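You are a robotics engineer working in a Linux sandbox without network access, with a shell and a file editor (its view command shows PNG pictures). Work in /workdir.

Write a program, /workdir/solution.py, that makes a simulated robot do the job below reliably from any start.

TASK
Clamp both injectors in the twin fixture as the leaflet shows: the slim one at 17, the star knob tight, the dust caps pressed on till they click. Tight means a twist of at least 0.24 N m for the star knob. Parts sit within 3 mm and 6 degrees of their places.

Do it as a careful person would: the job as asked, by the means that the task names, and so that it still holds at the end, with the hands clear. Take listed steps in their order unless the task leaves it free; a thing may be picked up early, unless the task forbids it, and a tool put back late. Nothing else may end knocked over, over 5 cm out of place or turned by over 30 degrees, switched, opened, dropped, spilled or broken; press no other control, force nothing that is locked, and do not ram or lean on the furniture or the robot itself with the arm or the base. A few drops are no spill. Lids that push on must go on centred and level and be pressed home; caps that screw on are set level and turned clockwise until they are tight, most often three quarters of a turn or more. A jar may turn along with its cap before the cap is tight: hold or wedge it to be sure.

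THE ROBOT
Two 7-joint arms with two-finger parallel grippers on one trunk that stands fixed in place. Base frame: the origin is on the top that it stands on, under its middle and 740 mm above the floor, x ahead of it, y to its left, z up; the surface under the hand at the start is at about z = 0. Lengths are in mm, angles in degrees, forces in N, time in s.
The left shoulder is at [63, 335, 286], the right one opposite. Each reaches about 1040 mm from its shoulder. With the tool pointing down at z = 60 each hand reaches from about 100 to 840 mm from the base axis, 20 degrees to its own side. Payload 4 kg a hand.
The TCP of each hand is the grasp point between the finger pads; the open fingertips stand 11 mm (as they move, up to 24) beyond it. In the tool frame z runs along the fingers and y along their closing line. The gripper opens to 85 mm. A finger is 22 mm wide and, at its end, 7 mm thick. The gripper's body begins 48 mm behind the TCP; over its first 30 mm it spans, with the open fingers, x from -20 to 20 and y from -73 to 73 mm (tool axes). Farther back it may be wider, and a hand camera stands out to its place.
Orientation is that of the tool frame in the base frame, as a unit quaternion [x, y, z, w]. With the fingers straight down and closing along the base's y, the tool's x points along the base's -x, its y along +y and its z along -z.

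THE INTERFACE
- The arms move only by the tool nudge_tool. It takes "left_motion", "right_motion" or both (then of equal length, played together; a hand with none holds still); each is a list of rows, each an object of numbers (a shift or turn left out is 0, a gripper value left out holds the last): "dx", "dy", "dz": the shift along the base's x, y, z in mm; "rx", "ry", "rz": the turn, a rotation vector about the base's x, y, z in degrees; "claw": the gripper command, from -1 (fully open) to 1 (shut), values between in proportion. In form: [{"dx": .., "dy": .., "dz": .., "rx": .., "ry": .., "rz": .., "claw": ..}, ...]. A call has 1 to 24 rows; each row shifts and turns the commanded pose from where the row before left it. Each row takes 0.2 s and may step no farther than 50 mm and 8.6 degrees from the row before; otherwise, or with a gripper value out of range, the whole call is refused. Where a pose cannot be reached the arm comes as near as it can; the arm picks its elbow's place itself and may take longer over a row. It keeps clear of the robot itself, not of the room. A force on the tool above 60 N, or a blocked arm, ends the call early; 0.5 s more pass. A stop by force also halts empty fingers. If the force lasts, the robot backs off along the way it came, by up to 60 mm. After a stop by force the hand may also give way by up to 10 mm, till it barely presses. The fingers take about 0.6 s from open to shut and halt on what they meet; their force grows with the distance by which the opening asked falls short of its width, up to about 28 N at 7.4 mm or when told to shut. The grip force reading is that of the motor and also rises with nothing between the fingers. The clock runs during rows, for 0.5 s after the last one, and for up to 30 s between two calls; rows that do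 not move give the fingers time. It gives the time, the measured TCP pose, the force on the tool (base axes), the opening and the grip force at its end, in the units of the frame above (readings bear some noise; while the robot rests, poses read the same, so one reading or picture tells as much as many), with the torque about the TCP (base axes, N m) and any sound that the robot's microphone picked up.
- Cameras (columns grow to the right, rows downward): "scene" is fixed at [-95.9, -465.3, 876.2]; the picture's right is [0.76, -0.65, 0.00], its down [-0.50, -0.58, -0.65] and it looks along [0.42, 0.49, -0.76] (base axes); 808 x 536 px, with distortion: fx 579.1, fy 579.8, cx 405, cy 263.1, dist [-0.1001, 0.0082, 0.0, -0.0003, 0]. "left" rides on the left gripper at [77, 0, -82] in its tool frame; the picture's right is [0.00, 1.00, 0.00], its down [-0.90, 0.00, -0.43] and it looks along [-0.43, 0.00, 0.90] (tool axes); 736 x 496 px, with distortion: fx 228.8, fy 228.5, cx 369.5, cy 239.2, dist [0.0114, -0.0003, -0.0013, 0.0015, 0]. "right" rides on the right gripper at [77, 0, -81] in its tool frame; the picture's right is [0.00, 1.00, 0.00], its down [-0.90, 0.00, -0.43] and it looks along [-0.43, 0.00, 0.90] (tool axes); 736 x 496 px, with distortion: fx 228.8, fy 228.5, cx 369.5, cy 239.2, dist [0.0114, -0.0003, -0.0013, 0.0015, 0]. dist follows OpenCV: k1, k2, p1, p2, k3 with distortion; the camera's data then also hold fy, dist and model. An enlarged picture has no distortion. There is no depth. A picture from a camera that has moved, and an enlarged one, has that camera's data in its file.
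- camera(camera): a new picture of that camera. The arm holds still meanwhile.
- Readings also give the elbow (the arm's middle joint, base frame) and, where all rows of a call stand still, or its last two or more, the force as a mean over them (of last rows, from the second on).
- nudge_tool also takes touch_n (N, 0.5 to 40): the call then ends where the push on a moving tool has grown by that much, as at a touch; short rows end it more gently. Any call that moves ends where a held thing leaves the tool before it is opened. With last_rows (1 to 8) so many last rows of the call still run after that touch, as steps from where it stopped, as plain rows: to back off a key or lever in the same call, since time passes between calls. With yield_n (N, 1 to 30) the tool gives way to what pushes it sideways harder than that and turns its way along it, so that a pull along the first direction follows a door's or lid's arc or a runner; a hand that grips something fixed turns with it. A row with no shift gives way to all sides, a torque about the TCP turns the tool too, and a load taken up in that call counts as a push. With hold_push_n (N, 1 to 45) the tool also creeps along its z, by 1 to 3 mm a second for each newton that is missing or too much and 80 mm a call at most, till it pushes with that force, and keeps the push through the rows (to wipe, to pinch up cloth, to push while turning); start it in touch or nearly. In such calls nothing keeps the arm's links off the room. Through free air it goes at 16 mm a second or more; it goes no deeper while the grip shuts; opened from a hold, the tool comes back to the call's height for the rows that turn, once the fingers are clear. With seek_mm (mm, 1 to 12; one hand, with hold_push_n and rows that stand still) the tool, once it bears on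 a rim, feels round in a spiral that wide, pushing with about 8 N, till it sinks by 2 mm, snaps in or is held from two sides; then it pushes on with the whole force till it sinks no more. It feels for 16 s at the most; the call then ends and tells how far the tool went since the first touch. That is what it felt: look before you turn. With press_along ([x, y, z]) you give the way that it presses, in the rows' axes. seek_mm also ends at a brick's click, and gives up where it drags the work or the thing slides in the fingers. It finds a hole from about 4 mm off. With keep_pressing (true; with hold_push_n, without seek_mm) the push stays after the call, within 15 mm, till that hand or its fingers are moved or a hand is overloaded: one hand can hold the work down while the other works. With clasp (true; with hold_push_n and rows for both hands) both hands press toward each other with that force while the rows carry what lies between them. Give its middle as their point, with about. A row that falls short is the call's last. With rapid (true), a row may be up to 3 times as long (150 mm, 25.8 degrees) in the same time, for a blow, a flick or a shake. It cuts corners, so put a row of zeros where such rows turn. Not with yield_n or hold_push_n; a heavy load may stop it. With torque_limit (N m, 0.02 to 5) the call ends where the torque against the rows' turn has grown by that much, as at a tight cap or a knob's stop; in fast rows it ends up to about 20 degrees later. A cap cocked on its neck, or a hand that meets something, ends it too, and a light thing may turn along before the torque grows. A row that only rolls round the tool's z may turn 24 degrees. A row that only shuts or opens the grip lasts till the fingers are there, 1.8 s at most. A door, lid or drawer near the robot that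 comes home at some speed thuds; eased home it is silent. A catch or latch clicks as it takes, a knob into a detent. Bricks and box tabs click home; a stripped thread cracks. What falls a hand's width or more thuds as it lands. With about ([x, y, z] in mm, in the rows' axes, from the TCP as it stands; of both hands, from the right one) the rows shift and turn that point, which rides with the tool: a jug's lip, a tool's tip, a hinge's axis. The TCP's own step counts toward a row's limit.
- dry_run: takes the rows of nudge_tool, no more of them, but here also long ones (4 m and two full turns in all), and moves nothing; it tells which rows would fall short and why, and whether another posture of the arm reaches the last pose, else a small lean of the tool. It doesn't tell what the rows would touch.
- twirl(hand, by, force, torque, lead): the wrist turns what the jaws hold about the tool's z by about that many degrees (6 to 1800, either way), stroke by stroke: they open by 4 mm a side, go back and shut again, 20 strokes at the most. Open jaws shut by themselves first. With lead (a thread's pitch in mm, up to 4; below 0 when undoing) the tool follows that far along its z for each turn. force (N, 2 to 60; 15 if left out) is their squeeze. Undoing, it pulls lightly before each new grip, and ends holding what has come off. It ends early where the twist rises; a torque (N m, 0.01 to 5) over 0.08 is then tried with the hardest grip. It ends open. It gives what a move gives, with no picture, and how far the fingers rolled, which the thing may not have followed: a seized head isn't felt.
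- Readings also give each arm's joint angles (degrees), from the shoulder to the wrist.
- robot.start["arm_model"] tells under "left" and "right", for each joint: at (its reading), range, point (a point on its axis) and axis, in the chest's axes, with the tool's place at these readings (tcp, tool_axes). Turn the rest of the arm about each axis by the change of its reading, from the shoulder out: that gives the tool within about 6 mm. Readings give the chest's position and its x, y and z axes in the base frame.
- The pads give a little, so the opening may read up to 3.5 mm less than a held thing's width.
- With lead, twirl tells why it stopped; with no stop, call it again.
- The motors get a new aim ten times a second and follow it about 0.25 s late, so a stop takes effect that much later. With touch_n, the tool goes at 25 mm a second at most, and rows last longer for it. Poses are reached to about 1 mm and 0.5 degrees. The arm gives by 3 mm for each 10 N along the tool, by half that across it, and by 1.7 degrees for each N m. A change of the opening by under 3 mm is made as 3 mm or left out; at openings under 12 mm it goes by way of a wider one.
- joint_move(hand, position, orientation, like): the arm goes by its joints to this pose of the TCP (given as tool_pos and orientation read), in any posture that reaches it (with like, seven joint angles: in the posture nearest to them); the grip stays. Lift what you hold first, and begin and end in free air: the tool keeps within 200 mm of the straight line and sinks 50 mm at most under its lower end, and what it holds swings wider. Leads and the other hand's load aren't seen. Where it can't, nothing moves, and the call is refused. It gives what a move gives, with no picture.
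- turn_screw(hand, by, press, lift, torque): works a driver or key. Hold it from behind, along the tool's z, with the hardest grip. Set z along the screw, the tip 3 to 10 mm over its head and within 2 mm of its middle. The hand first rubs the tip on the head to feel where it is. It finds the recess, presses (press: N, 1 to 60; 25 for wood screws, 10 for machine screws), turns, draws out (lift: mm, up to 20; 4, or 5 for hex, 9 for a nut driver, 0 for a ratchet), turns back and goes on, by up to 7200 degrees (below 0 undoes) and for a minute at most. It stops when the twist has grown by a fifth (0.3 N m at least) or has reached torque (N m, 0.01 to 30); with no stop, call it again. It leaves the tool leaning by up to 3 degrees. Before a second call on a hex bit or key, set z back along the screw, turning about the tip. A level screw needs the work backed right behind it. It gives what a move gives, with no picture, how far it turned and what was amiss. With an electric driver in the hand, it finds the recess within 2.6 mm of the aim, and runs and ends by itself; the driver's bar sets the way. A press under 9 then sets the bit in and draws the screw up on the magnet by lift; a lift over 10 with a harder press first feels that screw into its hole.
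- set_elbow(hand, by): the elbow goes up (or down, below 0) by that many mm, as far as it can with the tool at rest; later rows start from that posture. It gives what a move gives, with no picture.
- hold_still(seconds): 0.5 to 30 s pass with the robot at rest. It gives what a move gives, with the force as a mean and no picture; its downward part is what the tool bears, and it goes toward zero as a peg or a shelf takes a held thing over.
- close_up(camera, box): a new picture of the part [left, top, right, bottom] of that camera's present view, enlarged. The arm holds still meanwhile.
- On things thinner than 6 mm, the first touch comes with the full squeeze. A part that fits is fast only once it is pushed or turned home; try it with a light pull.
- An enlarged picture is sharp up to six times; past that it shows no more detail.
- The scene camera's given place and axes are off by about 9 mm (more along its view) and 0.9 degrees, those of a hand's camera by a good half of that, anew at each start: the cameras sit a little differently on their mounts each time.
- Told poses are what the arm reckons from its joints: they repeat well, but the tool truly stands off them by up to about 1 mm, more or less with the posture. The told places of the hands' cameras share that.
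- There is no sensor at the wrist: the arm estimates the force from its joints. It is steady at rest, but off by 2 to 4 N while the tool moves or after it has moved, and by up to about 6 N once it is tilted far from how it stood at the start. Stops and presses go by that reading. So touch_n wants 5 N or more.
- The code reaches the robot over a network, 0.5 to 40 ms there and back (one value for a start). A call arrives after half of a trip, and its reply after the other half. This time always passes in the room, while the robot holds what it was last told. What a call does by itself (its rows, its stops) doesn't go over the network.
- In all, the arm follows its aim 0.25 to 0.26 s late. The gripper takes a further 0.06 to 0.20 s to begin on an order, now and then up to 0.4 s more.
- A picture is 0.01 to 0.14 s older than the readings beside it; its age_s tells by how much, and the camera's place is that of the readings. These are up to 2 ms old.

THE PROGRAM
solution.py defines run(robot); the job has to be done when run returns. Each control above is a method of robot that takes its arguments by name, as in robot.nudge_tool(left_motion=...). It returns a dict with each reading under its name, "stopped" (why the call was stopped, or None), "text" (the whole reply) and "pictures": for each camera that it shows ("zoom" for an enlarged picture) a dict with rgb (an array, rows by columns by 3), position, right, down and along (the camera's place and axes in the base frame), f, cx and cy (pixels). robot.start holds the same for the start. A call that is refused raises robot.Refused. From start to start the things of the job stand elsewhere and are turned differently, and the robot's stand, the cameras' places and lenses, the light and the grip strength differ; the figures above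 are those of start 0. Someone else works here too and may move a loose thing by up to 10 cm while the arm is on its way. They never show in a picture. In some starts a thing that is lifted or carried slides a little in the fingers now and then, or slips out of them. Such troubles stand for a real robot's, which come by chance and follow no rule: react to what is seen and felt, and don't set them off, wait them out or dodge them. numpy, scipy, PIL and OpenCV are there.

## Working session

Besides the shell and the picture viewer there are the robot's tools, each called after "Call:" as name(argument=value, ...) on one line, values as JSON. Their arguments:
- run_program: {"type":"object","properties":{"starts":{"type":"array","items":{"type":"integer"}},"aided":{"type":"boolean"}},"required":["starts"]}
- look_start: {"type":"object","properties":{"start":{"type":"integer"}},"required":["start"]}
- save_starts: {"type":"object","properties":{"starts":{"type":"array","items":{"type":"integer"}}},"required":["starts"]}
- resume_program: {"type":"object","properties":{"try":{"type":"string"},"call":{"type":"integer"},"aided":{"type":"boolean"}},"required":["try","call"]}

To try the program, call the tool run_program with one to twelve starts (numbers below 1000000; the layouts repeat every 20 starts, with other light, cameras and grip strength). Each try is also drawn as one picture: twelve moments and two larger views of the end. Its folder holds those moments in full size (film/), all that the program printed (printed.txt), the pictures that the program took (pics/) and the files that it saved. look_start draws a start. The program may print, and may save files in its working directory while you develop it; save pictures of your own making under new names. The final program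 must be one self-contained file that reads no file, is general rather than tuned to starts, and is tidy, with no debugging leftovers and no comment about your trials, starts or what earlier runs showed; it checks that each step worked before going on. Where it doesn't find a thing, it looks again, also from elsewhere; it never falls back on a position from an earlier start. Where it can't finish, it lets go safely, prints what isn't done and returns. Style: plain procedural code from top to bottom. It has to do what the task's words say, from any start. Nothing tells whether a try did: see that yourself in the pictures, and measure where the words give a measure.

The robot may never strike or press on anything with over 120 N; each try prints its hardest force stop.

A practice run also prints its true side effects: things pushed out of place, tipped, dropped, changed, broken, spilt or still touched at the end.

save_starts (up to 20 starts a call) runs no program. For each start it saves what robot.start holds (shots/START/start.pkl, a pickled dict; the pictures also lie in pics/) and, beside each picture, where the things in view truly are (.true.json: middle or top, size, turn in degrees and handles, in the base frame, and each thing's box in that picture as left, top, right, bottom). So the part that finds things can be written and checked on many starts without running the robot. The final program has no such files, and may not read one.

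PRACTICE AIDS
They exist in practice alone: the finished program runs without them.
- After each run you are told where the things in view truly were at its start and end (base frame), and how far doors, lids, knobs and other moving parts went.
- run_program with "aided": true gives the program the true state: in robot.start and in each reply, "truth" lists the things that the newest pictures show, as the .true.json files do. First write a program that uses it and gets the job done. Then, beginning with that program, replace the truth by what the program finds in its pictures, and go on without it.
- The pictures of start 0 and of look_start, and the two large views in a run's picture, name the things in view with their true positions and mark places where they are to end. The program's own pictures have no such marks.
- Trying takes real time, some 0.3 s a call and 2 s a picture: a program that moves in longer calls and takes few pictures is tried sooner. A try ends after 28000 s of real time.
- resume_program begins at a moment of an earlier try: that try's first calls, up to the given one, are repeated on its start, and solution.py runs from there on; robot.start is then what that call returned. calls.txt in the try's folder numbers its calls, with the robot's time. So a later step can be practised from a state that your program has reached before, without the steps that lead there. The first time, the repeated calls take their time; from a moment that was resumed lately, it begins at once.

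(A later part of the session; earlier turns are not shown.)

```bash
cd /workdir && ls dev dev/src && wc -l dev/src/* dev/hooks.py && cat dev/build.py && cat dev/src/a_shapes.py dev/src/b_fit.py
```

```text
dev:
ba.py
build.py
col.pkl
exphead.py
explib.py
fx.pkl
hooks.py
lg.sh
mlib.py
mont.py
sm.py
src
src_v1
sview.py
t1.py
t2.py
t3.py
t3b.py
t4.py
t5.py
t6.py
t7.py
tri.py
vf.py
vt.py

dev/src:
a_shapes.py
b_fit.py
c_find.py
d_arm.py
e_look.py
f_parts.py
g_measure.py
h_plan.py
i_work.py
z_run.py
  221 dev/src/a_shapes.py
  183 dev/src/b_fit.py
  128 dev/src/c_find.py
  247 dev/src/d_arm.py
  159 dev/src/e_look.py
  118 dev/src/f_parts.py
  242 dev/src/g_measure.py
  146 dev/src/h_plan.py
  224 dev/src/i_work.py
   23 dev/src/z_run.py
   94 dev/hooks.py
 1785 total
import glob,sys,ast,base64,pickle,zlib
src=''.join(open(f).read() for f in sorted(glob.glob('/workdir/dev/src/[a-z]_*.py')))
args=sys.argv[1:]
if 'final' not in args:
    src+=open('/workdir/dev/hooks.py').read()
    if args and args[0]=='resume':
        run,call=args[1:3]; args=args[3:]
        blob=base64.b64encode(zlib.compress(open('/workdir/runs/%s/state_c%s.pkl'%(run,call),'rb').read())).decode()
        src+='''
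import base64 as _b64, zlib as _zl
def _restore(robot):
    st, kind, place = _pk.loads(_zl.decompress(_b64.b64decode(%r)))
    job = dict(_FRESH, robot=_Spy(robot), now=robot.start); job.update(st); _D['job'] = job; _D['t0'] = _time.time(); _D['calls'] = %s
    return job, list(STEPS[STEPS.index((kind, place)):])
def run(robot):
    job, left = _restore(robot)
    work_through(job, left)
    print('left', left)
'''%(blob,call)
    for f in args: src+='\n'+open(f).read()
ast.parse(src); open('/workdir/solution.py','w').write(src); print(len(src.split('\n')),'lines')
"""Clamps two injectors in the twin fixture, step by step as its leaflet shows.

The hand cameras are first calibrated on the fixture. Each part is then found by
its colour, measured by fitting its outline, carried over, measured again in the
fingers, lowered until it touches, and checked in its seat.

Lengths are in mm and angles in degrees. A pose is a pair (position, rotation matrix).
"""
import itertools

import cv2
import numpy as np
from scipy import ndimage
from scipy.spatial.transform import Rotation

# ---------------------------------------------------------------- geometry

UP = np.array([0.0, 0.0, 1.0])
LEVEL = np.eye(3)


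def turn(x=0.0, y=0.0, z=0.0):
    """The rotation matrix of a rotation vector."""
    return Rotation.from_rotvec([x, y, z], degrees=True).as_matrix()


def turn_vector(rotation):
    return Rotation.from_matrix(rotation).as_rotvec(degrees=True)


def unit(vectors):
    return vectors / np.maximum(np.linalg.norm(vectors, axis=-1, keepdims=True), 1e-9)


def heading(vector):
    return np.degrees(np.arctan2(vector[1], vector[0]))


def angle_between(a, b):
    return np.degrees(np.arccos(np.clip(unit(a) @ unit(b), -1, 1)))


def standing(x, y, z=0.0, yaw=0.0):
    return np.array([x, y, z], float), turn(z=yaw)


def compose(outer, inner):
    return outer[0] + outer[1] @ inner[0], outer[1] @ inner[1]


def inverse(pose):
    return -pose[1].T @ pose[0], pose[1].T


def shifted(pose, shift):
    return pose[0] + shift, pose[1]


def lean_of(pose, yaw=None):
    """How far a pose's z axis leans from upright: in all, or with a sign toward a yaw."""
    if yaw is None:
        return angle_between(pose[1][:, 2], UP)
    return np.degrees(np.arctan2(pose[1][:, 2] @ turn(z=yaw)[:, 0], pose[1][2, 2]))


def to_world(pose, points):
    return points @ pose[1].T + pose[0]


def to_local(pose, points):
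    return (points - pose[0]) @ pose[1]


# ---------------------------------------------------------------- shapes
# A shape holds samples along its sharp edges (point and direction), the round walls
# whose outline depends on the view, and the solids that can hide an edge.

def join(*shapes):
    return {key: [item for shape in shapes for item in shape.get(key, [])]
            for key in ("edges", "walls", "lathes", "boxes", "bores")}


def placed(shape, x, z):
    """A shape moved along x and z within its frame."""
    return {"edges": [(e[0] + x, e[1], e[2] + z, *e[3:]) for e in shape["edges"]],
            "walls": [(w[0] + x, w[1], w[2], w[3] + z, w[4] + z) for w in shape["walls"]],
            "lathes": [(l[0] + x, l[1], l[2] + (0, z), l[3] + (0, z)) for l in shape["lathes"]],
            "boxes": [(low + (x, 0, z), high + (x, 0, z)) for low, high in shape["boxes"]],
            "bores": [(middle + x, radius) for middle, radius in shape["bores"]]}


def circle(radius, z, x=0.0, y=0.0):
    angles = np.linspace(0, 2 * np.pi, int(np.clip(radius * 4, 16, 56)), endpoint=False)
    cos, sin = np.cos(angles), np.sin(angles)
    return {"edges": [(x + radius * c, y + radius * s, z, -s, c, 0) for c, s in zip(cos, sin)]}


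def segment(start, end, spacing):
    start, end = np.array(start, float), np.array(end, float)
    count = max(1, int(np.linalg.norm(end - start) / spacing))
    return {"edges": [(*(start + (end - start) * (i + 0.5) / count), *unit(end - start)) for i in range(count)]}


def polygon(corners, z, spacing):
    return join(*[segment((*a, z), (*b, z), spacing) for a, b in zip(corners, np.roll(corners, -1, 0))])


def lathe(outer, inner=((0, 0),), x=0.0, y=0.0, smooth=()):
    """A turned solid from its outer and inner (radius, z) profiles, both from the bottom up."""
    rims = [circle(r, z, x, y) for r, z in (*outer, *inner) if r > 0 and (r, z) not in smooth]
    walls = [(x, y, a[0], a[1], b[1]) for a, b in zip(outer, outer[1:]) if a[0] == b[0] and b[1] - a[1] > 2]
    return join(*rims, {"walls": walls, "lathes": [(x, y, np.array(outer, float), np.array(inner, float))]})


def solid(low, high):
    return {"boxes": [(np.array(low, float), np.array(high, float))]}


def block(length, width, bottom, top, x=0.0, spacing=4.0):
    corners = np.array([(1, 1), (-1, 1), (-1, -1), (1, -1)]) * (length / 2, width / 2) + (x, 0)
    return join(polygon(corners, top, spacing), polygon(corners, bottom, spacing),
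                *[segment((*c, bottom), (*c, top), spacing) for c in corners],
                solid((*corners[2], bottom), (*corners[0], top)))


def bore(radius, x, *heights):
    """An upright hole through a shape's boxes, with its rims at the given heights."""
    return join(*[circle(radius, z, x) for z in heights], {"bores": [(x, radius)]})


def star(radii, z):
    angles = np.arange(7 * len(radii)) * 2 * np.pi / (7 * len(radii))
    return polygon(np.c_[np.cos(angles), np.sin(angles)] * np.tile(radii, 7)[:, None], z, 1.6)


def sleeve(inner):
    return lathe([(12, 0), (13, 1), (13, 20), (17.5, 20), (17.5, 31.3), (16.9, 32)],
                 [(inner, 0), (inner, 30.5), (inner + 1.45, 32)])


def injector(body):
    nut = [(11.5, 68), (11.5, 86)]
    return lathe([(1.5, 0), (3.5, 2.5), (3.5, 16), (body, 16), (body, 44), (body, 68), *nut, (10.4, 87.2), (6.9, 87.2),
                  (6.9, 103.5), (6.9, 119.2), (6.2, 120)],
                 [(0, 110), (1.5, 110), (1.5, 118.2), (2.9, 120)], smooth=[*nut, (1.5, 110)])


BORE_OFFSET = 52.0
STUD = lathe([(5, 58), (5, 149), (4, 150)])
FIXTURE = join(block(220, 100, 0.8, 7.2, spacing=6), block(164, 56, 8, 58), STUD,
               bore(17.75, BORE_OFFSET, 58), bore(17.75, -BORE_OFFSET, 58))
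RACK = block(124, 48, 0, 52)
PERCH = join(block(44, 36, 0, 4, spacing=3), block(12, 34, 4, 12, spacing=3))
REST = join(block(150, 44, 0, 5), solid((24, -22, 5), (34, 22, 14)), solid((-34, -22, 5), (-24, 22, 14)))
LEAFLET = join(segment((-210, 0, 1), (210, 0, 1), 6), segment((-210, 0, 6), (-210, 148, 263), 6),
               segment((210, 0, 6), (210, 148, 263), 6),
               *[solid((-210, z * 0.577, z), (210, 193, z + 15)) for z in range(0, 265, 15)])
LOBES = np.array([19.5, 17.15, 15.3, 17.15])
SHAPES = {
    "chamber": lathe([(15, 0), (16, 1), (16, 47.5), (15, 47.5), (15, 49.7), (16, 49.7), (16, 59.3), (15.4, 60)],
                     [(4.5, 0), (4.5, 29), (13.2, 29), (13.2, 59), (14.2, 60)]),
    "ring": lathe([(11.9, 0), (12.9, 1), (12.9, 9), (11.9, 10)], [(5.7, 0), (4.15, 1.5), (4.15, 8.5), (5.7, 10)]),
    "narrow sleeve": sleeve(8.8),
    "wide sleeve": sleeve(10.8),
    "slim injector": injector(8.5),
    "thick injector": injector(10.5),
    "bridge": join(block(136, 28, 0, 10, spacing=3), bore(6.4, 0, 0, 10), *[bore(8.5, x, 0, 10) for x in (52.3, -52.3)]),
    "washer": lathe([(13, 0), (13, 3.5), (12.55, 4)], [(5.45, 0.5), (5.45, 3.4), (6.05, 4)]),
    "knob": join(star(LOBES, 16), star(LOBES, 29), star(LOBES - 0.9, 30),
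                 lathe([(11, 0), (11, 16), (15, 16), (15, 30)], [(5.5, 0), (5.5, 14), (0, 14)],
                       smooth=[(11, 16), (15, 16), (15, 30), (5.5, 14)])),
    "cap": lathe([(10.1, 0), (10.1, 1.5), (9.2, 1.5), (9.2, 14.7), (8.1, 16)], [(7.2, 0), (7.2, 14), (0, 14)]),
}
SHAPES.update(fixture=FIXTURE, leaflet=LEAFLET, rack=RACK, perch=PERCH, rest=REST)
TRUNK = join(lathe([(50, 0), (50, 100)]), solid((-70, -28, 0), (70, 28, 135)), lathe([(22, 0), (22, 900)]),
             lathe([(50, 0), (50, 400)], x=60, y=330), lathe([(50, 0), (50, 400)], x=60, y=-330))
CAMERA_BODY = solid((60, -17, -120), (101, 17, -78))
WALL = solid((0, -900, 0), (300, 900, 900))


def is_inside(shape, points, skin=0.15):
    """Which of the points, given in the shape's frame, lie within its solids."""
    inside = np.zeros(points.shape[:-1], bool)
    for low, high in shape["boxes"]:
        inside |= ((points > low + skin) & (points < high - skin)).all(-1)
    for x, radius in shape["bores"]:
        inside &= np.hypot(points[..., 0] - x, points[..., 1]) > radius + skin
    for x, y, outer, inner in shape["lathes"]:
        radius, z = np.hypot(points[..., 0] - x, points[..., 1] - y), points[..., 2]
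        inside |= ((z > outer[0, 1] + skin) & (z < outer[-1, 1] - skin)
                   & (radius < np.interp(z, outer[:, 1], outer[:, 0]) - skin)
                   & (radius > np.interp(z, inner[:, 1], inner[:, 0]) + skin))
    return inside


def solid_corners(shape):
    """The corner points of each convex piece of a shape."""
    pieces = [np.array(list(itertools.product(*zip(low, high)))) for low, high in shape["boxes"]]
    for x, y, outer, _ in shape["lathes"]:
        for ends in zip(outer, outer[1:]):
            pieces.append(np.array([edge[:3] for radius, z in ends for edge in circle(radius, z, x, y)["edges"]]))
    return pieces


def fingertip(width):
    """How far the fingertips stand beyond the TCP at an opening."""
    return 11 + 13 * (np.sqrt(57.1 ** 2 - (width / 2 - 4.9) ** 2) - 43) / 13.9


def gripper(width):
    """The hand as boxes in the tool frame."""
    tip, half = fingertip(width), width / 2
    boxes = [solid((-20, -42, -80), (20, 42, -48)), solid((-37, -42, -170), (37, 42, -76)),
             solid((-55, -15, -125), (-30, 15, -78)),
             solid((38, -46, -165), (80, 46, -140)), solid((-46, -46, -350), (46, 46, -170))]
    for near, far, thick, back, front in ((half, half + 7, 11, tip - 6, tip), (half, half + 14, 11, tip - 38, tip - 6),
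                                          (10 + 0.35 * half, max(half + 33, 48), 19.5, -80, tip - 34)):
        boxes += [solid((-thick, near, back), (thick, far, front)), solid((-thick, -far, back), (thick, -near, front))]
    return join(*boxes)


# ---------------------------------------------------------------- fitting shapes to pictures
# A view holds a picture, its camera's pose and lens, and the hand that shows in it.

def project(view, points):
    local = to_local(view["camera"], points)
    return local[..., :2] / np.maximum(local[..., 2:], 1.0) * view["f"] + view["centre"]


def in_frame(view, pixels, margin=2.0):
    size = np.array(view["rgb"].shape[1::-1])
    return ((pixels > margin) & (pixels < size - 1 - margin)).all(-1)


def sample(image, pixels):
    flat = pixels.reshape(-1, pixels.shape[-2], 2).astype(np.float32)
    values = cv2.remap(image, flat, None, cv2.INTER_LINEAR, borderMode=cv2.BORDER_REPLICATE)
    return values.reshape(pixels.shape[:-1] + image.shape[2:])


def scale_at(view, point):
    """Pixels for each mm near a point."""
    return view["f"] / np.linalg.norm(point - view["camera"][0])


def hand_depth(view, tool, width):
    """For every fourth pixel, how far from the camera the hand's own parts block the view."""
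    rows, columns = np.mgrid[0:view["rgb"].shape[0] + 4:4, 0:view["rgb"].shape[1] + 4:4]
    eye, axes = compose(inverse(tool), view["camera"])
    rays = unit(np.dstack([columns - view["centre"][0], rows - view["centre"][1], 0 * rows + view["f"]])) @ axes.T
    depth = np.full(rows.shape, np.inf)
    for low, high in gripper(width)["boxes"]:
        bounds = np.array([low - eye, high - eye])[:, None, None] / (rays + 1e-12)
        enter, leave = bounds.min(0).max(-1), bounds.max(0).min(-1)
        depth = np.where((enter > 0) & (enter < leave), np.minimum(depth, enter), depth)
    return depth


def is_seen(view, points, screens=()):
    """Which points lie in the picture with neither the hand nor one of the screens in front."""
    eye, pixels = view["camera"][0], project(view, points)
    cells = np.clip(np.round(pixels / 4), 0, np.array(view["depth"].shape[::-1]) - 1).astype(int)
    seen = in_frame(view, pixels) & (np.linalg.norm(points - eye, axis=-1) < view["depth"][cells[..., 1], cells[..., 0]])
    for shape, pose in screens:
        rays = points[:, None] + unit(eye - points)[:, None] * np.geomspace(0.7, 200, 64)[:, None]
        seen &= ~is_inside(shape, to_local(pose, rays)).any(1)
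    return seen


def outline(view, shape, pose, screens=()):
    """The edge samples of a shape that the view can show, in the shape's frame."""
    eye = to_local(pose, view["camera"][0])
    edges = list(shape["edges"])
    for x, y, radius, bottom, top in shape["walls"]:
        toward = np.arctan2(eye[1] - y, eye[0] - x)
        spread = np.arccos(radius / max(np.hypot(eye[0] - x, eye[1] - y), radius))
        for angle in (toward - spread, toward + spread):
            side = (x + radius * np.cos(angle), y + radius * np.sin(angle))
            edges += segment((*side, bottom), (*side, top), 2.5)["edges"]
    edges = np.array(edges)
    return edges[is_seen(view, to_world(pose, edges[:, :3]), [(shape, pose), *screens])]


def edge_pixels(view, edges, pose):
    """Where edge samples fall in a picture, and their normals there."""
    pixels = project(view, to_world(pose, edges[:, :3]))
    along = unit(project(view, to_world(pose, edges[:, :3] + 0.1 * edges[:, 3:])) - pixels)
    return pixels, along[:, ::-1] * (1, -1)


def edge_field(view, blur):
    """For each pixel, the doubled angle of its edge as a vector of length 0 (flat) to 1 (clear)."""
    blur = round(max(blur, 0.7) * 2) / 2
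    if blur not in view["fields"]:
        smooth = cv2.GaussianBlur(view["log"], (0, 0), max(0.7, blur / 2))
        dy, dx = np.gradient(smooth, axis=(0, 1))
        xx, yy, xy = [cv2.GaussianBlur((a * b).sum(2), (0, 0), blur / 2) for a, b in ((dx, dx), (dy, dy), (dx, dy))]
        view["fields"][blur] = np.dstack([xx - yy, 2 * xy]) / (xx + yy + (0.035 / max(blur, 1.5)) ** 2)[..., None]
    return view["fields"][blur]


def match(view, edges, pose, shifts, blur):
    """How well the picture's edges run along the samples, summed, for each shift of the pose."""
    normals = edge_pixels(view, edges, pose)[1]
    doubled = np.c_[normals[:, 0] ** 2 - normals[:, 1] ** 2, 2 * normals[:, 0] * normals[:, 1]]
    pixels = project(view, to_world(pose, edges[:, :3]) + shifts[:, None])
    return (sample(edge_field(view, blur), pixels) * doubled).sum((1, 2))


def agreement(views, shape, pose, screens=()):
    """The mean match of a shape's edges at a pose (1 at best, about 0 by chance) and their number."""
    total, count = 0.0, 0
    for view in views:
        edges = outline(view, shape, pose, screens)
        if len(edges):
            total += match(view, edges, pose, np.zeros((1, 3)), scale_at(view, pose[0]) * 0.25)[0]
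            count += len(edges)
    return total / max(count, 20), count


def grid(spans, step, axes=LEVEL):
    """All shifts along three axes within their spans."""
    steps = [np.arange(-int(span / step), int(span / step) + 1) * step for span in spans]
    return np.array(list(itertools.product(*steps)), float) @ axes.T


def best_shift(views, shape, pose, shifts, step, screens=()):
    """The best match among the shifts of a pose, as (score, pose)."""
    total, count = np.zeros(len(shifts)), 0
    for view in views:
        edges = outline(view, shape, pose, screens)
        edges = edges[::1 + len(edges) // 160]
        if len(edges):
            total += match(view, edges, pose, shifts, scale_at(view, pose[0]) * step * 0.6)
            count += len(edges)
    return total.max() / max(count, 20), shifted(pose, shifts[total.argmax()] * (count > 0))


def best_of(entries):
    return max(entries, key=lambda entry: entry[0])


def search(views, shape, poses, shifts, step, screens=()):
    """The best match among the given poses, each tried with all shifts."""
    return best_of([best_shift(views, shape, pose, shifts, step, screens) for pose in poses])[1]


def nearest_edges(view, pixels, normals, reach):
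    """The strongest edge within reach along each normal, and whether there is one."""
    offsets = np.arange(-reach - 1.5, reach + 1.51, 0.5)
    across = pixels[:, None] + normals[:, None] * offsets[:, None]
    along = normals[:, None, ::-1] * (1, -1)
    profile = sum(sample(view["log"], across + k * along) for k in (-2, -1, 0, 1, 2)) / 5
    slope, offsets = np.linalg.norm(profile[:, 2:] - profile[:, :-2], axis=2), offsets[1:-1]
    index = np.argmax((slope * np.exp(-(offsets / reach) ** 2))[:, 1:-1], 1) + 1
    before, peak, after = [slope[np.arange(len(index)), index + k] for k in (-1, 0, 1)]
    fine = np.clip(0.25 * (before - after) / np.minimum(before - 2 * peak + after, -1e-6), -0.5, 0.5)
    found = (peak >= 0.97 * np.maximum(before, after)) & (peak > 0.015)
    return pixels + normals * (offsets[index] + fine)[:, None], found


def solve(misfit, values, doubts, tolerance):
    """Robust least squares for values that are expected to be 0, give or take their doubts."""
    free = np.flatnonzero(doubts)
    values = values.copy()
    for _ in range(3):
        errors = misfit(values)
        slopes = np.array([(misfit(values + 1e-3 * np.eye(len(values))[i]) - errors) / 1e-3 for i in free])
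        weights = 1 / (tolerance ** 2 + errors ** 2) / 8
        stiffness = 1 / doubts[free] ** 2
        values[free] -= np.linalg.solve((slopes * weights) @ slopes.T + np.diag(stiffness),
                                        slopes @ (weights * errors) + stiffness * values[free])
    return values


def adjusted(pose, values, axes=LEVEL):
    """A pose shifted along and turned about the given axes by six values."""
    return pose[0] + axes @ values[:3], turn(*(axes @ values[3:6])) @ pose[1]


def refine(views, shape, pose, doubts, reach, screens=(), axes=LEVEL):
    """Draws a shape onto the edges that lie within reach (mm) of its own."""
    values, doubts = np.zeros(6), np.array(doubts, float)
    for share in (1.0, 0.6, 0.35, 0.25):
        now, pairs = adjusted(pose, values, axes), []
        for view in views:
            edges = outline(view, shape, now, screens)
            if len(edges):
                pixels, normals = edge_pixels(view, edges, now)
                span = max(1.5, reach * share * scale_at(view, pose[0]))
                targets, found = nearest_edges(view, pixels, normals, span)
                pairs.append((view, edges[found, :3], targets[found], normals[found] / span))
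        if not pairs:
            break

        def misfit(trial):
            moved = adjusted(pose, trial, axes)
            return np.concatenate([((project(view, to_world(moved, points)) - targets) * normals).sum(1)
                                   for view, points, targets, normals in pairs])

        values = solve(misfit, values, doubts, 0.3)
    return adjusted(pose, values, axes)
```

```bash
cd /workdir && cat dev/src/c_find.py dev/src/d_arm.py
```

```text
# ---------------------------------------------------------------- finding things on the table

CELL = 3.0
TABLE = np.stack(np.meshgrid(np.arange(-90, 750, CELL), np.arange(-750, 750, CELL), 0.0, indexing="ij"), -1)[:, :, 0]


def table_colour(view):
    """The log colour of the bare table in a wide view, with its tint taken from where no channel is clipped."""
    spots = grid((170, 480, 0), 10) + (290, 60, 0)
    colours = sample(view["rgb"].astype(np.float32), project(view, spots[is_seen(view, spots)]))
    green = np.log(colours[:, 1:2] + 8)
    tints = np.log(colours + 8) - green
    plain = (colours.max(1) < 248) & (abs(tints[:, 2] - np.median(tints[:, 2])) < 0.03)
    return np.median(green) + np.median(tints[plain] if plain.sum() > 20 else tints, 0)


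def colour_mask(view, colour):
    """The pixels of a colour, judged against the table's."""
    if colour not in view["fields"]:
        smooth = cv2.GaussianBlur(view["rgb"].astype(np.float32), (0, 0), 0.7)
        level = np.log(smooth + 8) - view["table"]
        red, blue, light = level[..., 0] - level[..., 1], level[..., 2] - level[..., 1], level.max(2)
        red = np.where(smooth[..., 0] > 248, np.maximum(red, 0), red)
        hue, vivid = np.degrees(np.arctan2(blue, red)), np.hypot(red, blue)
        bare = (vivid < 0.055) & (light > -0.65)
        view["fields"].update({name: mask.astype(np.float32) for name, mask in {
            "blue": (vivid > 0.35) & (hue > 100) & (hue < 160),
            "red": (vivid > 0.35) & (hue > -14) & (hue < 25),
            "copper": (vivid > 0.17) & (hue > -50) & (hue < -15),
            "yellow": (vivid > 0.22) & (hue > -112) & (hue < -55),
            "black": (vivid < 0.3) & (light < -0.55),
            "grey": (vivid < 0.25) & (blue > 0.05) & (light > -0.7),
            "bare": bare, "covered": ~bare}.items()})
    return view["fields"][colour]


def unexplained(view, colour, items):
    """The pixels of a colour that belong neither to the hand nor to one of the (shape, pose) items."""
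    rows, columns = view["rgb"].shape[:2]
    known = np.isfinite(view["depth"]).astype(np.uint8).repeat(4, 0).repeat(4, 1)[2:rows + 2, 2:columns + 2].copy()
    for shape, pose in items:
        for corners in solid_corners(shape):
            corners = to_world(pose, corners)
            if to_local(view["camera"], corners)[:, 2].max() > 0:
                pixels = np.clip(project(view, corners), -20000, 20000).astype(np.int32)
                cv2.fillConvexPoly(known, cv2.convexHull(pixels), 1)
    return colour_mask(view, colour) * (cv2.dilate(known, np.ones((5, 5))) == 0)


def colour_map(views, colour, z):
    """For each cell of the table, the share of the views that show a colour at a height over it."""
    total, weight = np.zeros(TABLE.shape[:2]), np.full(TABLE.shape[:2], 1e-3)
    points = TABLE + z * UP
    for view in views:
        steepness = unit(view["camera"][0] - points)[..., 2]
        trust = is_seen(view, points) * (steepness > 0.55) * steepness ** 3
        total += trust * sample(colour_mask(view, colour), project(view, points))
        weight += trust
    return (total / weight).astype(np.float32)


def patches(share, length, width, allowed, count):
    """The best places for a patch of a given size in a colour map, as (score, x, y, yaw)."""
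    reach = int(length / 2 / CELL) + 6
    x, y = np.mgrid[-reach:reach + 1, -reach:reach + 1] * CELL
    yaws = np.arange(0, 180, np.clip(1200 / length, 3, 30)) if length > width else [0.0]
    scores = []
    for yaw in np.radians(yaws):
        along, across = x * np.cos(yaw) + y * np.sin(yaw), y * np.cos(yaw) - x * np.sin(yaw)
        beyond = np.hypot(np.maximum(abs(along) - (length - width) / 2, 0), across) - width / 2
        body, margin = beyond <= 0, (beyond > 4) & (beyond < 14)
        scores.append(cv2.filter2D(share, -1, body / body.sum() - margin / margin.sum()))
    best, found = np.max(scores, 0) * allowed, []
    while len(found) < count and best.max() > 0.15:
        cell = np.unravel_index(best.argmax(), best.shape)
        found.append((best[cell], *TABLE[cell][:2], yaws[np.argmax([score[cell] for score in scores])]))
        best[np.linalg.norm(TABLE - TABLE[cell], axis=2) < max(width, length / 2)] = 0
    return found


def best_views(views, point, count=3):
    """The nearest views that show a point and its surroundings."""
    around = point + grid((15, 15, 0), 15)
    showing = [view for view in views if is_seen(view, around).mean() > 0.7]
    return sorted(showing, key=lambda view: np.linalg.norm(view["camera"][0] - point))[:count]


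def candidates(views, shape, look, allowed, count, yaws=(0,), z=0.0):
    """Places where a standing shape may be, best first, as (score, pose)."""
    colour, height, length, width = look
    found = []
    for score, x, y, yaw in patches(colour_map(views, colour, height), length, width, allowed, count):
        near = best_views(views, np.array([x, y, height]))
        if near:
            span = 6 + length / 12
            pose = search(near, shape, [standing(x, y, z, yaw + extra) for extra in yaws], grid((span, span, 0), 2.5), 2.5)
            pose = refine(near, shape, pose, (3, 3, 0, 0, 0, 3 if len(yaws) > 1 else 0), 3)
            found.append((score + agreement(near, shape, pose)[0], pose))
    return sorted(found, key=lambda entry: -entry[0])


def away_from(pose, length, width):
    """The table's cells outside a rectangle."""
    local = abs(to_local(pose, TABLE))
    return (local[..., 0] > length / 2) | (local[..., 1] > width / 2)


def find_fixture(views):
    for view in views:
        for score, pose in candidates([view], FIXTURE, ("black", 25, 200, 85), TABLE[..., 0] > 120, 2, (-4, -2, 0, 2, 4)):
            if score > 1.2:
                return pose
    return None


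def find_leaflet(views, fixture):
    """The leaflet's pose, by its front edge, where the bare table behind the fixture ends."""
    covered, ahead = colour_map(views, "covered", 0), TABLE - fixture[0]
    border = np.roll(covered, -3, 0) * (1 - np.roll(covered, 3, 0))
    found = patches(border, 420, 18, (abs(ahead[..., 0] - 190) < 120) & (abs(ahead[..., 1]) < 300), 1)
    if not found:
        return None
    _, x, y, yaw = found[0]
    near = best_views(views, np.array([x, y, 0]))
    return search(near, LEAFLET, [standing(x, y, 0, yaw - 180 + extra) for extra in (-3, -1.5, 0, 1.5, 3)],
                  grid((9, 45, 0), 3), 3)


# ---------------------------------------------------------------- moving the arms

SHOULDERS = {"left": np.array([60.0, 330.0, 286.0]), "right": np.array([60.0, -330.0, 286.0])}
UPPER_ARM, FOREARM, HAND_LENGTH = 421.0, 314.0, 309.5
DOWN = np.diag([-1.0, 1.0, -1.0])
FULLY_OPEN = 85.0


def pointing(yaw, tilt=0.0):
    """The tool pointing down. At yaw 0 its camera is on the robot's side; a tilt below 0 lowers the camera."""
    return turn(z=yaw) @ turn(y=tilt) @ DOWN


PARKED = {"left": (np.array([110.0, 640.0, 350.0]), pointing(250)),
          "right": (np.array([110.0, -640.0, 350.0]), pointing(110))}


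def tool_pose(job, hand):
    return np.array(job["now"][hand + "_tool_pos"]), Rotation.from_quat(job["now"][hand + "_orientation"]).as_matrix()


def opening(job, hand):
    return job["now"][hand + "_width"]


def arm_coordinates(hand, pose):
    """A pose as the wrist's radius and bearing from the shoulder, the TCP's height, and the tool's angles."""
    wrist = pose[0] - HAND_LENGTH * pose[1][:, 2] - SHOULDERS[hand]
    yaw, tilt, roll = Rotation.from_matrix(pose[1] @ DOWN).as_euler("ZYX", degrees=True)
    return np.array([np.hypot(*wrist[:2]), heading(wrist), pose[0][2], (yaw - heading(wrist)) % 360, tilt, roll])


def arm_pose(hand, coordinates):
    radius, bearing, height, yaw, tilt, roll = coordinates
    axes = turn(z=bearing + yaw) @ turn(y=tilt) @ turn(x=roll) @ DOWN
    position = SHOULDERS[hand] + radius * turn(z=bearing)[:, 0] + HAND_LENGTH * axes[:, 2]
    return np.array([position[0], position[1], height]), axes


def strain(hand, pose):
    """A cost that grows toward the arm's limits and is infinite beyond them."""
    stretch = np.linalg.norm(pose[0] - HAND_LENGTH * pose[1][:, 2] - SHOULDERS[hand])
    twist = abs(arm_coordinates(hand, pose)[3] - 180)
    if not 249 < stretch < 722 or twist > 156:
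        return np.inf
    return 0.01 * stretch + 0.2 * max(0, 275 - stretch) + 0.2 * max(0, stretch - 640) + 0.3 * max(0, twist - 125)


def route(hand, start, goal):
    """Poses along a nearly straight way that keeps off the arm's own base and within the wrist's turn."""
    first, last = arm_coordinates(hand, start), arm_coordinates(hand, goal)
    sweep = min(abs(last[1] - first[1]), 150) / 180
    poses = []
    for share in np.linspace(0, 1, 81)[1:]:
        between = first + (last - first) * share
        chord = np.sinc(sweep) / ((1 - share) * np.sinc((1 - share) * sweep) / first[0]
                                  + share * np.sinc(share * sweep) / last[0])
        between[0] = max(chord, min(first[0], last[0], 300))
        poses.append(arm_pose(hand, between))
    return poses


def straight(start, goal, step):
    shift, swing = goal[0] - start[0], turn_vector(goal[1] @ start[1].T)
    count = int(max(np.linalg.norm(shift) / step, np.linalg.norm(swing) / 8)) + 1
    return [(start[0] + shift * k / count, turn(*(swing * k / count)) @ start[1]) for k in range(1, count + 1)]


def thinned(start, poses, step, angle):
    """As few of the poses as keep each step within the limits."""
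    kept = [start]
    for pose, following in zip(poses, poses[1:]):
        if (np.linalg.norm(following[0] - kept[-1][0]) > step
                or np.linalg.norm(turn_vector(following[1] @ kept[-1][1].T)) > angle):
            kept.append(pose)
    return kept[1:] + poses[-1:]


def motion_rows(start, poses):
    steps = [np.r_[b[0] - a[0], turn_vector(b[1] @ a[1].T)] for a, b in zip([start] + poses, poses)]
    return [dict(zip(("dx", "dy", "dz", "rx", "ry", "rz"), step.tolist())) for step in steps]


def follow(job, hand, poses, **options):
    """Moves through the poses and comes to rest. Tells whether nothing stopped the move."""
    rows = motion_rows(tool_pose(job, hand), poses) + [{}]
    for first in range(0, len(rows), 24):
        job["now"] = job["robot"].nudge_tool(**{hand + "_motion": rows[first:first + 24]}, **options)
        job["heard"] += job["now"]["text"].partition("heard:")[2].partition("\n")[0]
        if job["now"]["stopped"]:
            return False
    return True


def glide(job, hand, goal, step=30.0, **options):
    return follow(job, hand, straight(tool_pose(job, hand), goal, step), **options)


def rise(job, hand, height, step=30.0):
    return glide(job, hand, shifted(tool_pose(job, hand), height * UP), step)


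def settle(job, hand, goal):
    """Works off the small error that a move leaves."""
    for _ in range(3):
        if np.linalg.norm((tool_pose(job, hand)[0] - goal[0])[:2]) < 0.35 or not glide(job, hand, goal, 5):
            break


def set_opening(job, hand, width):
    claw = float(np.clip(1 - 2 * width / FULLY_OPEN, -1, 1))
    job["now"] = job["robot"].nudge_tool(**{hand + "_motion": [{"claw": claw}]})


def take_posture(job, hand, pose):
    """Goes to a pose by the joints, with the elbow up and the wrist unwound."""
    radius, bearing, _, yaw, _, _ = arm_coordinates(hand, pose)
    lift = pose[0][2] + HAND_LENGTH - SHOULDERS[hand][2]
    stretch, side = np.hypot(radius, lift), 1 if hand == "left" else -1
    elbow = np.degrees(np.arccos((stretch ** 2 - UPPER_ARM ** 2 - FOREARM ** 2) / (2 * UPPER_ARM * FOREARM)))
    shoulder = np.degrees(np.arctan2(radius, lift)
                          - np.arccos((stretch ** 2 + UPPER_ARM ** 2 - FOREARM ** 2) / (2 * UPPER_ARM * stretch)))
    like = np.array([-side * bearing, shoulder, 0, elbow, 0, 180 - shoulder - elbow, side * (180 - yaw)])
    job["now"] = job["robot"].joint_move(hand=hand, position=pose[0].tolist(), like=like.tolist(),
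                                         orientation=Rotation.from_matrix(pose[1]).as_quat().tolist())


# ---------------------------------------------------------------- keeping clear of things

MARGINS = (1.0, 3.0, 6.0, 9.0, 15.0)
ROBOT = (TRUNK, standing(0, 0))


def table_cells(points):
    cells = np.round((points[..., :2] - TABLE[0, 0, :2]) / CELL).astype(int)
    return np.clip(cells, 0, np.array(TABLE.shape[:2]) - 1)


def height_at(heights, points):
    cells = table_cells(points)
    return heights[cells[..., 0], cells[..., 1]]


def height_map(items):
    """The height of the given (shape, pose) items over each cell of the table."""
    heights = np.zeros(TABLE.shape[:2], np.float32)
    for shape, pose in items:
        for corners in solid_corners(shape):
            corners, layer = to_world(pose, corners), np.zeros_like(heights)
            hull = cv2.convexHull(table_cells(corners)[:, ::-1].astype(np.int32))
            heights = np.maximum(heights, cv2.fillConvexPoly(layer, hull, float(corners[:, 2].max())))
    return heights


def widened(heights, margin):
    size = 2 * int(round(margin / CELL)) + 1
    return cv2.dilate(heights, cv2.getStructuringElement(cv2.MORPH_ELLIPSE, (size, size)))


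def items_of(job, *without):
    return [(SHAPES[thing["kind"]], thing["pose"]) for thing in job["things"]
            if not any(thing is other for other in without)]


def obstacle_maps(job, *without):
    """The heights of all that a hand must keep off, widened by each of the margins."""
    heights = np.maximum(height_map(items_of(job, *without) + [ROBOT, (WALL, job["wall"])]), job["clutter"])
    return [widened(heights, margin) for margin in MARGINS]


def hand_points(*widths):
    """Points all over the hand at the given openings, in the tool frame."""
    points = []
    for low, high in join(CAMERA_BODY, *[gripper(width) for width in widths])["boxes"]:
        spacing = 5.0 if low[2] > -40 else 11.0
        lattice = np.array(list(itertools.product(
            *[np.linspace(a, b, int((b - a) / spacing) + 2) for a, b in zip(low, high)])))
        points.append(lattice[((lattice == low) | (lattice == high)).any(1)])
    return np.unique(np.concatenate(points), axis=0)


def room(maps, points, pose):
    """The widest of the margins that the hand keeps on its way down to a pose, or 0."""
    points = to_world(pose, points)
    cells, above_tips = tuple(table_cells(points).T), points[:, 2] - points[:, 2].min()
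    free = [margin for margin, heights in zip(MARGINS, maps)
            if (points[:, 2] - np.minimum(margin + 3, above_tips / 4) > heights[cells]).all()]
    return max(free, default=0.0)


def way_across(job, hand, start, goal):
    """The poses of a way from over the start to over the goal that clears everything on the table."""
    held, points = job["held"], hand_points(opening(job, hand))[::3]
    if held:
        corners = np.concatenate(solid_corners(SHAPES[held["kind"]]))[::3]
        points = np.concatenate([points, to_world(held["in_hand"], corners)])
    heights = np.maximum(height_map(items_of(job, held)), job["clutter"])
    heights = np.maximum(widened(heights, 24), 35 if held else 110) + (35 if held and "injector" in held["kind"] else 22)
    corners = [start] + route(hand, start, goal)
    poses = [start] + [pose for a, b in zip(corners, corners[1:]) for pose in straight(a, b, 10)]
    levels = np.array([pose[0][2] + (height_at(heights, spots) - spots[:, 2]).max()
                       for pose in poses for spots in [to_world(pose, points)]])
    levels[[0, -1]] = np.maximum(levels[[0, -1]], (start[0][2], goal[0][2]))
    places = np.array([pose[0][:2] for pose in poses])
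    apart = np.linalg.norm(places[:, None] - places, axis=2)
    levels = (levels - np.maximum(apart - 20, 0)).max(1)
    levels = np.minimum(np.maximum.accumulate(levels), np.maximum.accumulate(levels[::-1])[::-1])
    return [(np.r_[place, level], pose[1]) for place, level, pose in zip(places, levels, poses)]


def travel(job, hand, goal):
    """Goes up, across and down to a pose. Tells whether it got there."""
    start = tool_pose(job, hand)
    way = way_across(job, hand, start, goal)
    across = thinned(way[0], [pose for a, b in zip(way, way[1:]) for pose in straight(a, b, 15)], 45, 8.3)
    poses = straight(start, way[0], 35) + way[:1] + across + way[-1:] + straight(way[-1], goal, 30)
    job["parked"].discard(hand)
    if not follow(job, hand, poses):
        return False
    error = compose(inverse(goal), tool_pose(job, hand))
    return np.linalg.norm(error[0]) < 6 and np.linalg.norm(turn_vector(error[1])) < 4


def can_visit(job, hand, goals):
    """Asks the robot whether the hand can travel to each of the poses in turn."""
    start, poses = tool_pose(job, hand), []
    for goal in goals:
        way = way_across(job, hand, poses[-1] if poses else start, goal)
        poses += [way[int(index)] for index in np.linspace(0, len(way) - 1, 10)] + [goal]
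    try:
        return "fall short" not in job["robot"].dry_run(**{hand + "_motion": motion_rows(start, poses)})["text"]
    except job["robot"].Refused:
        return False


def park(job, hand):
    if hand not in job["parked"]:
        arrived = travel(job, hand, PARKED[hand])
        if not arrived or abs(job["now"][hand + "_joint angles"][2]) > 25:
            take_posture(job, hand, PARKED[hand])
        job["parked"].add(hand)


def make_way_for(job, hand):
    park(job, "right" if hand == "left" else "left")
```

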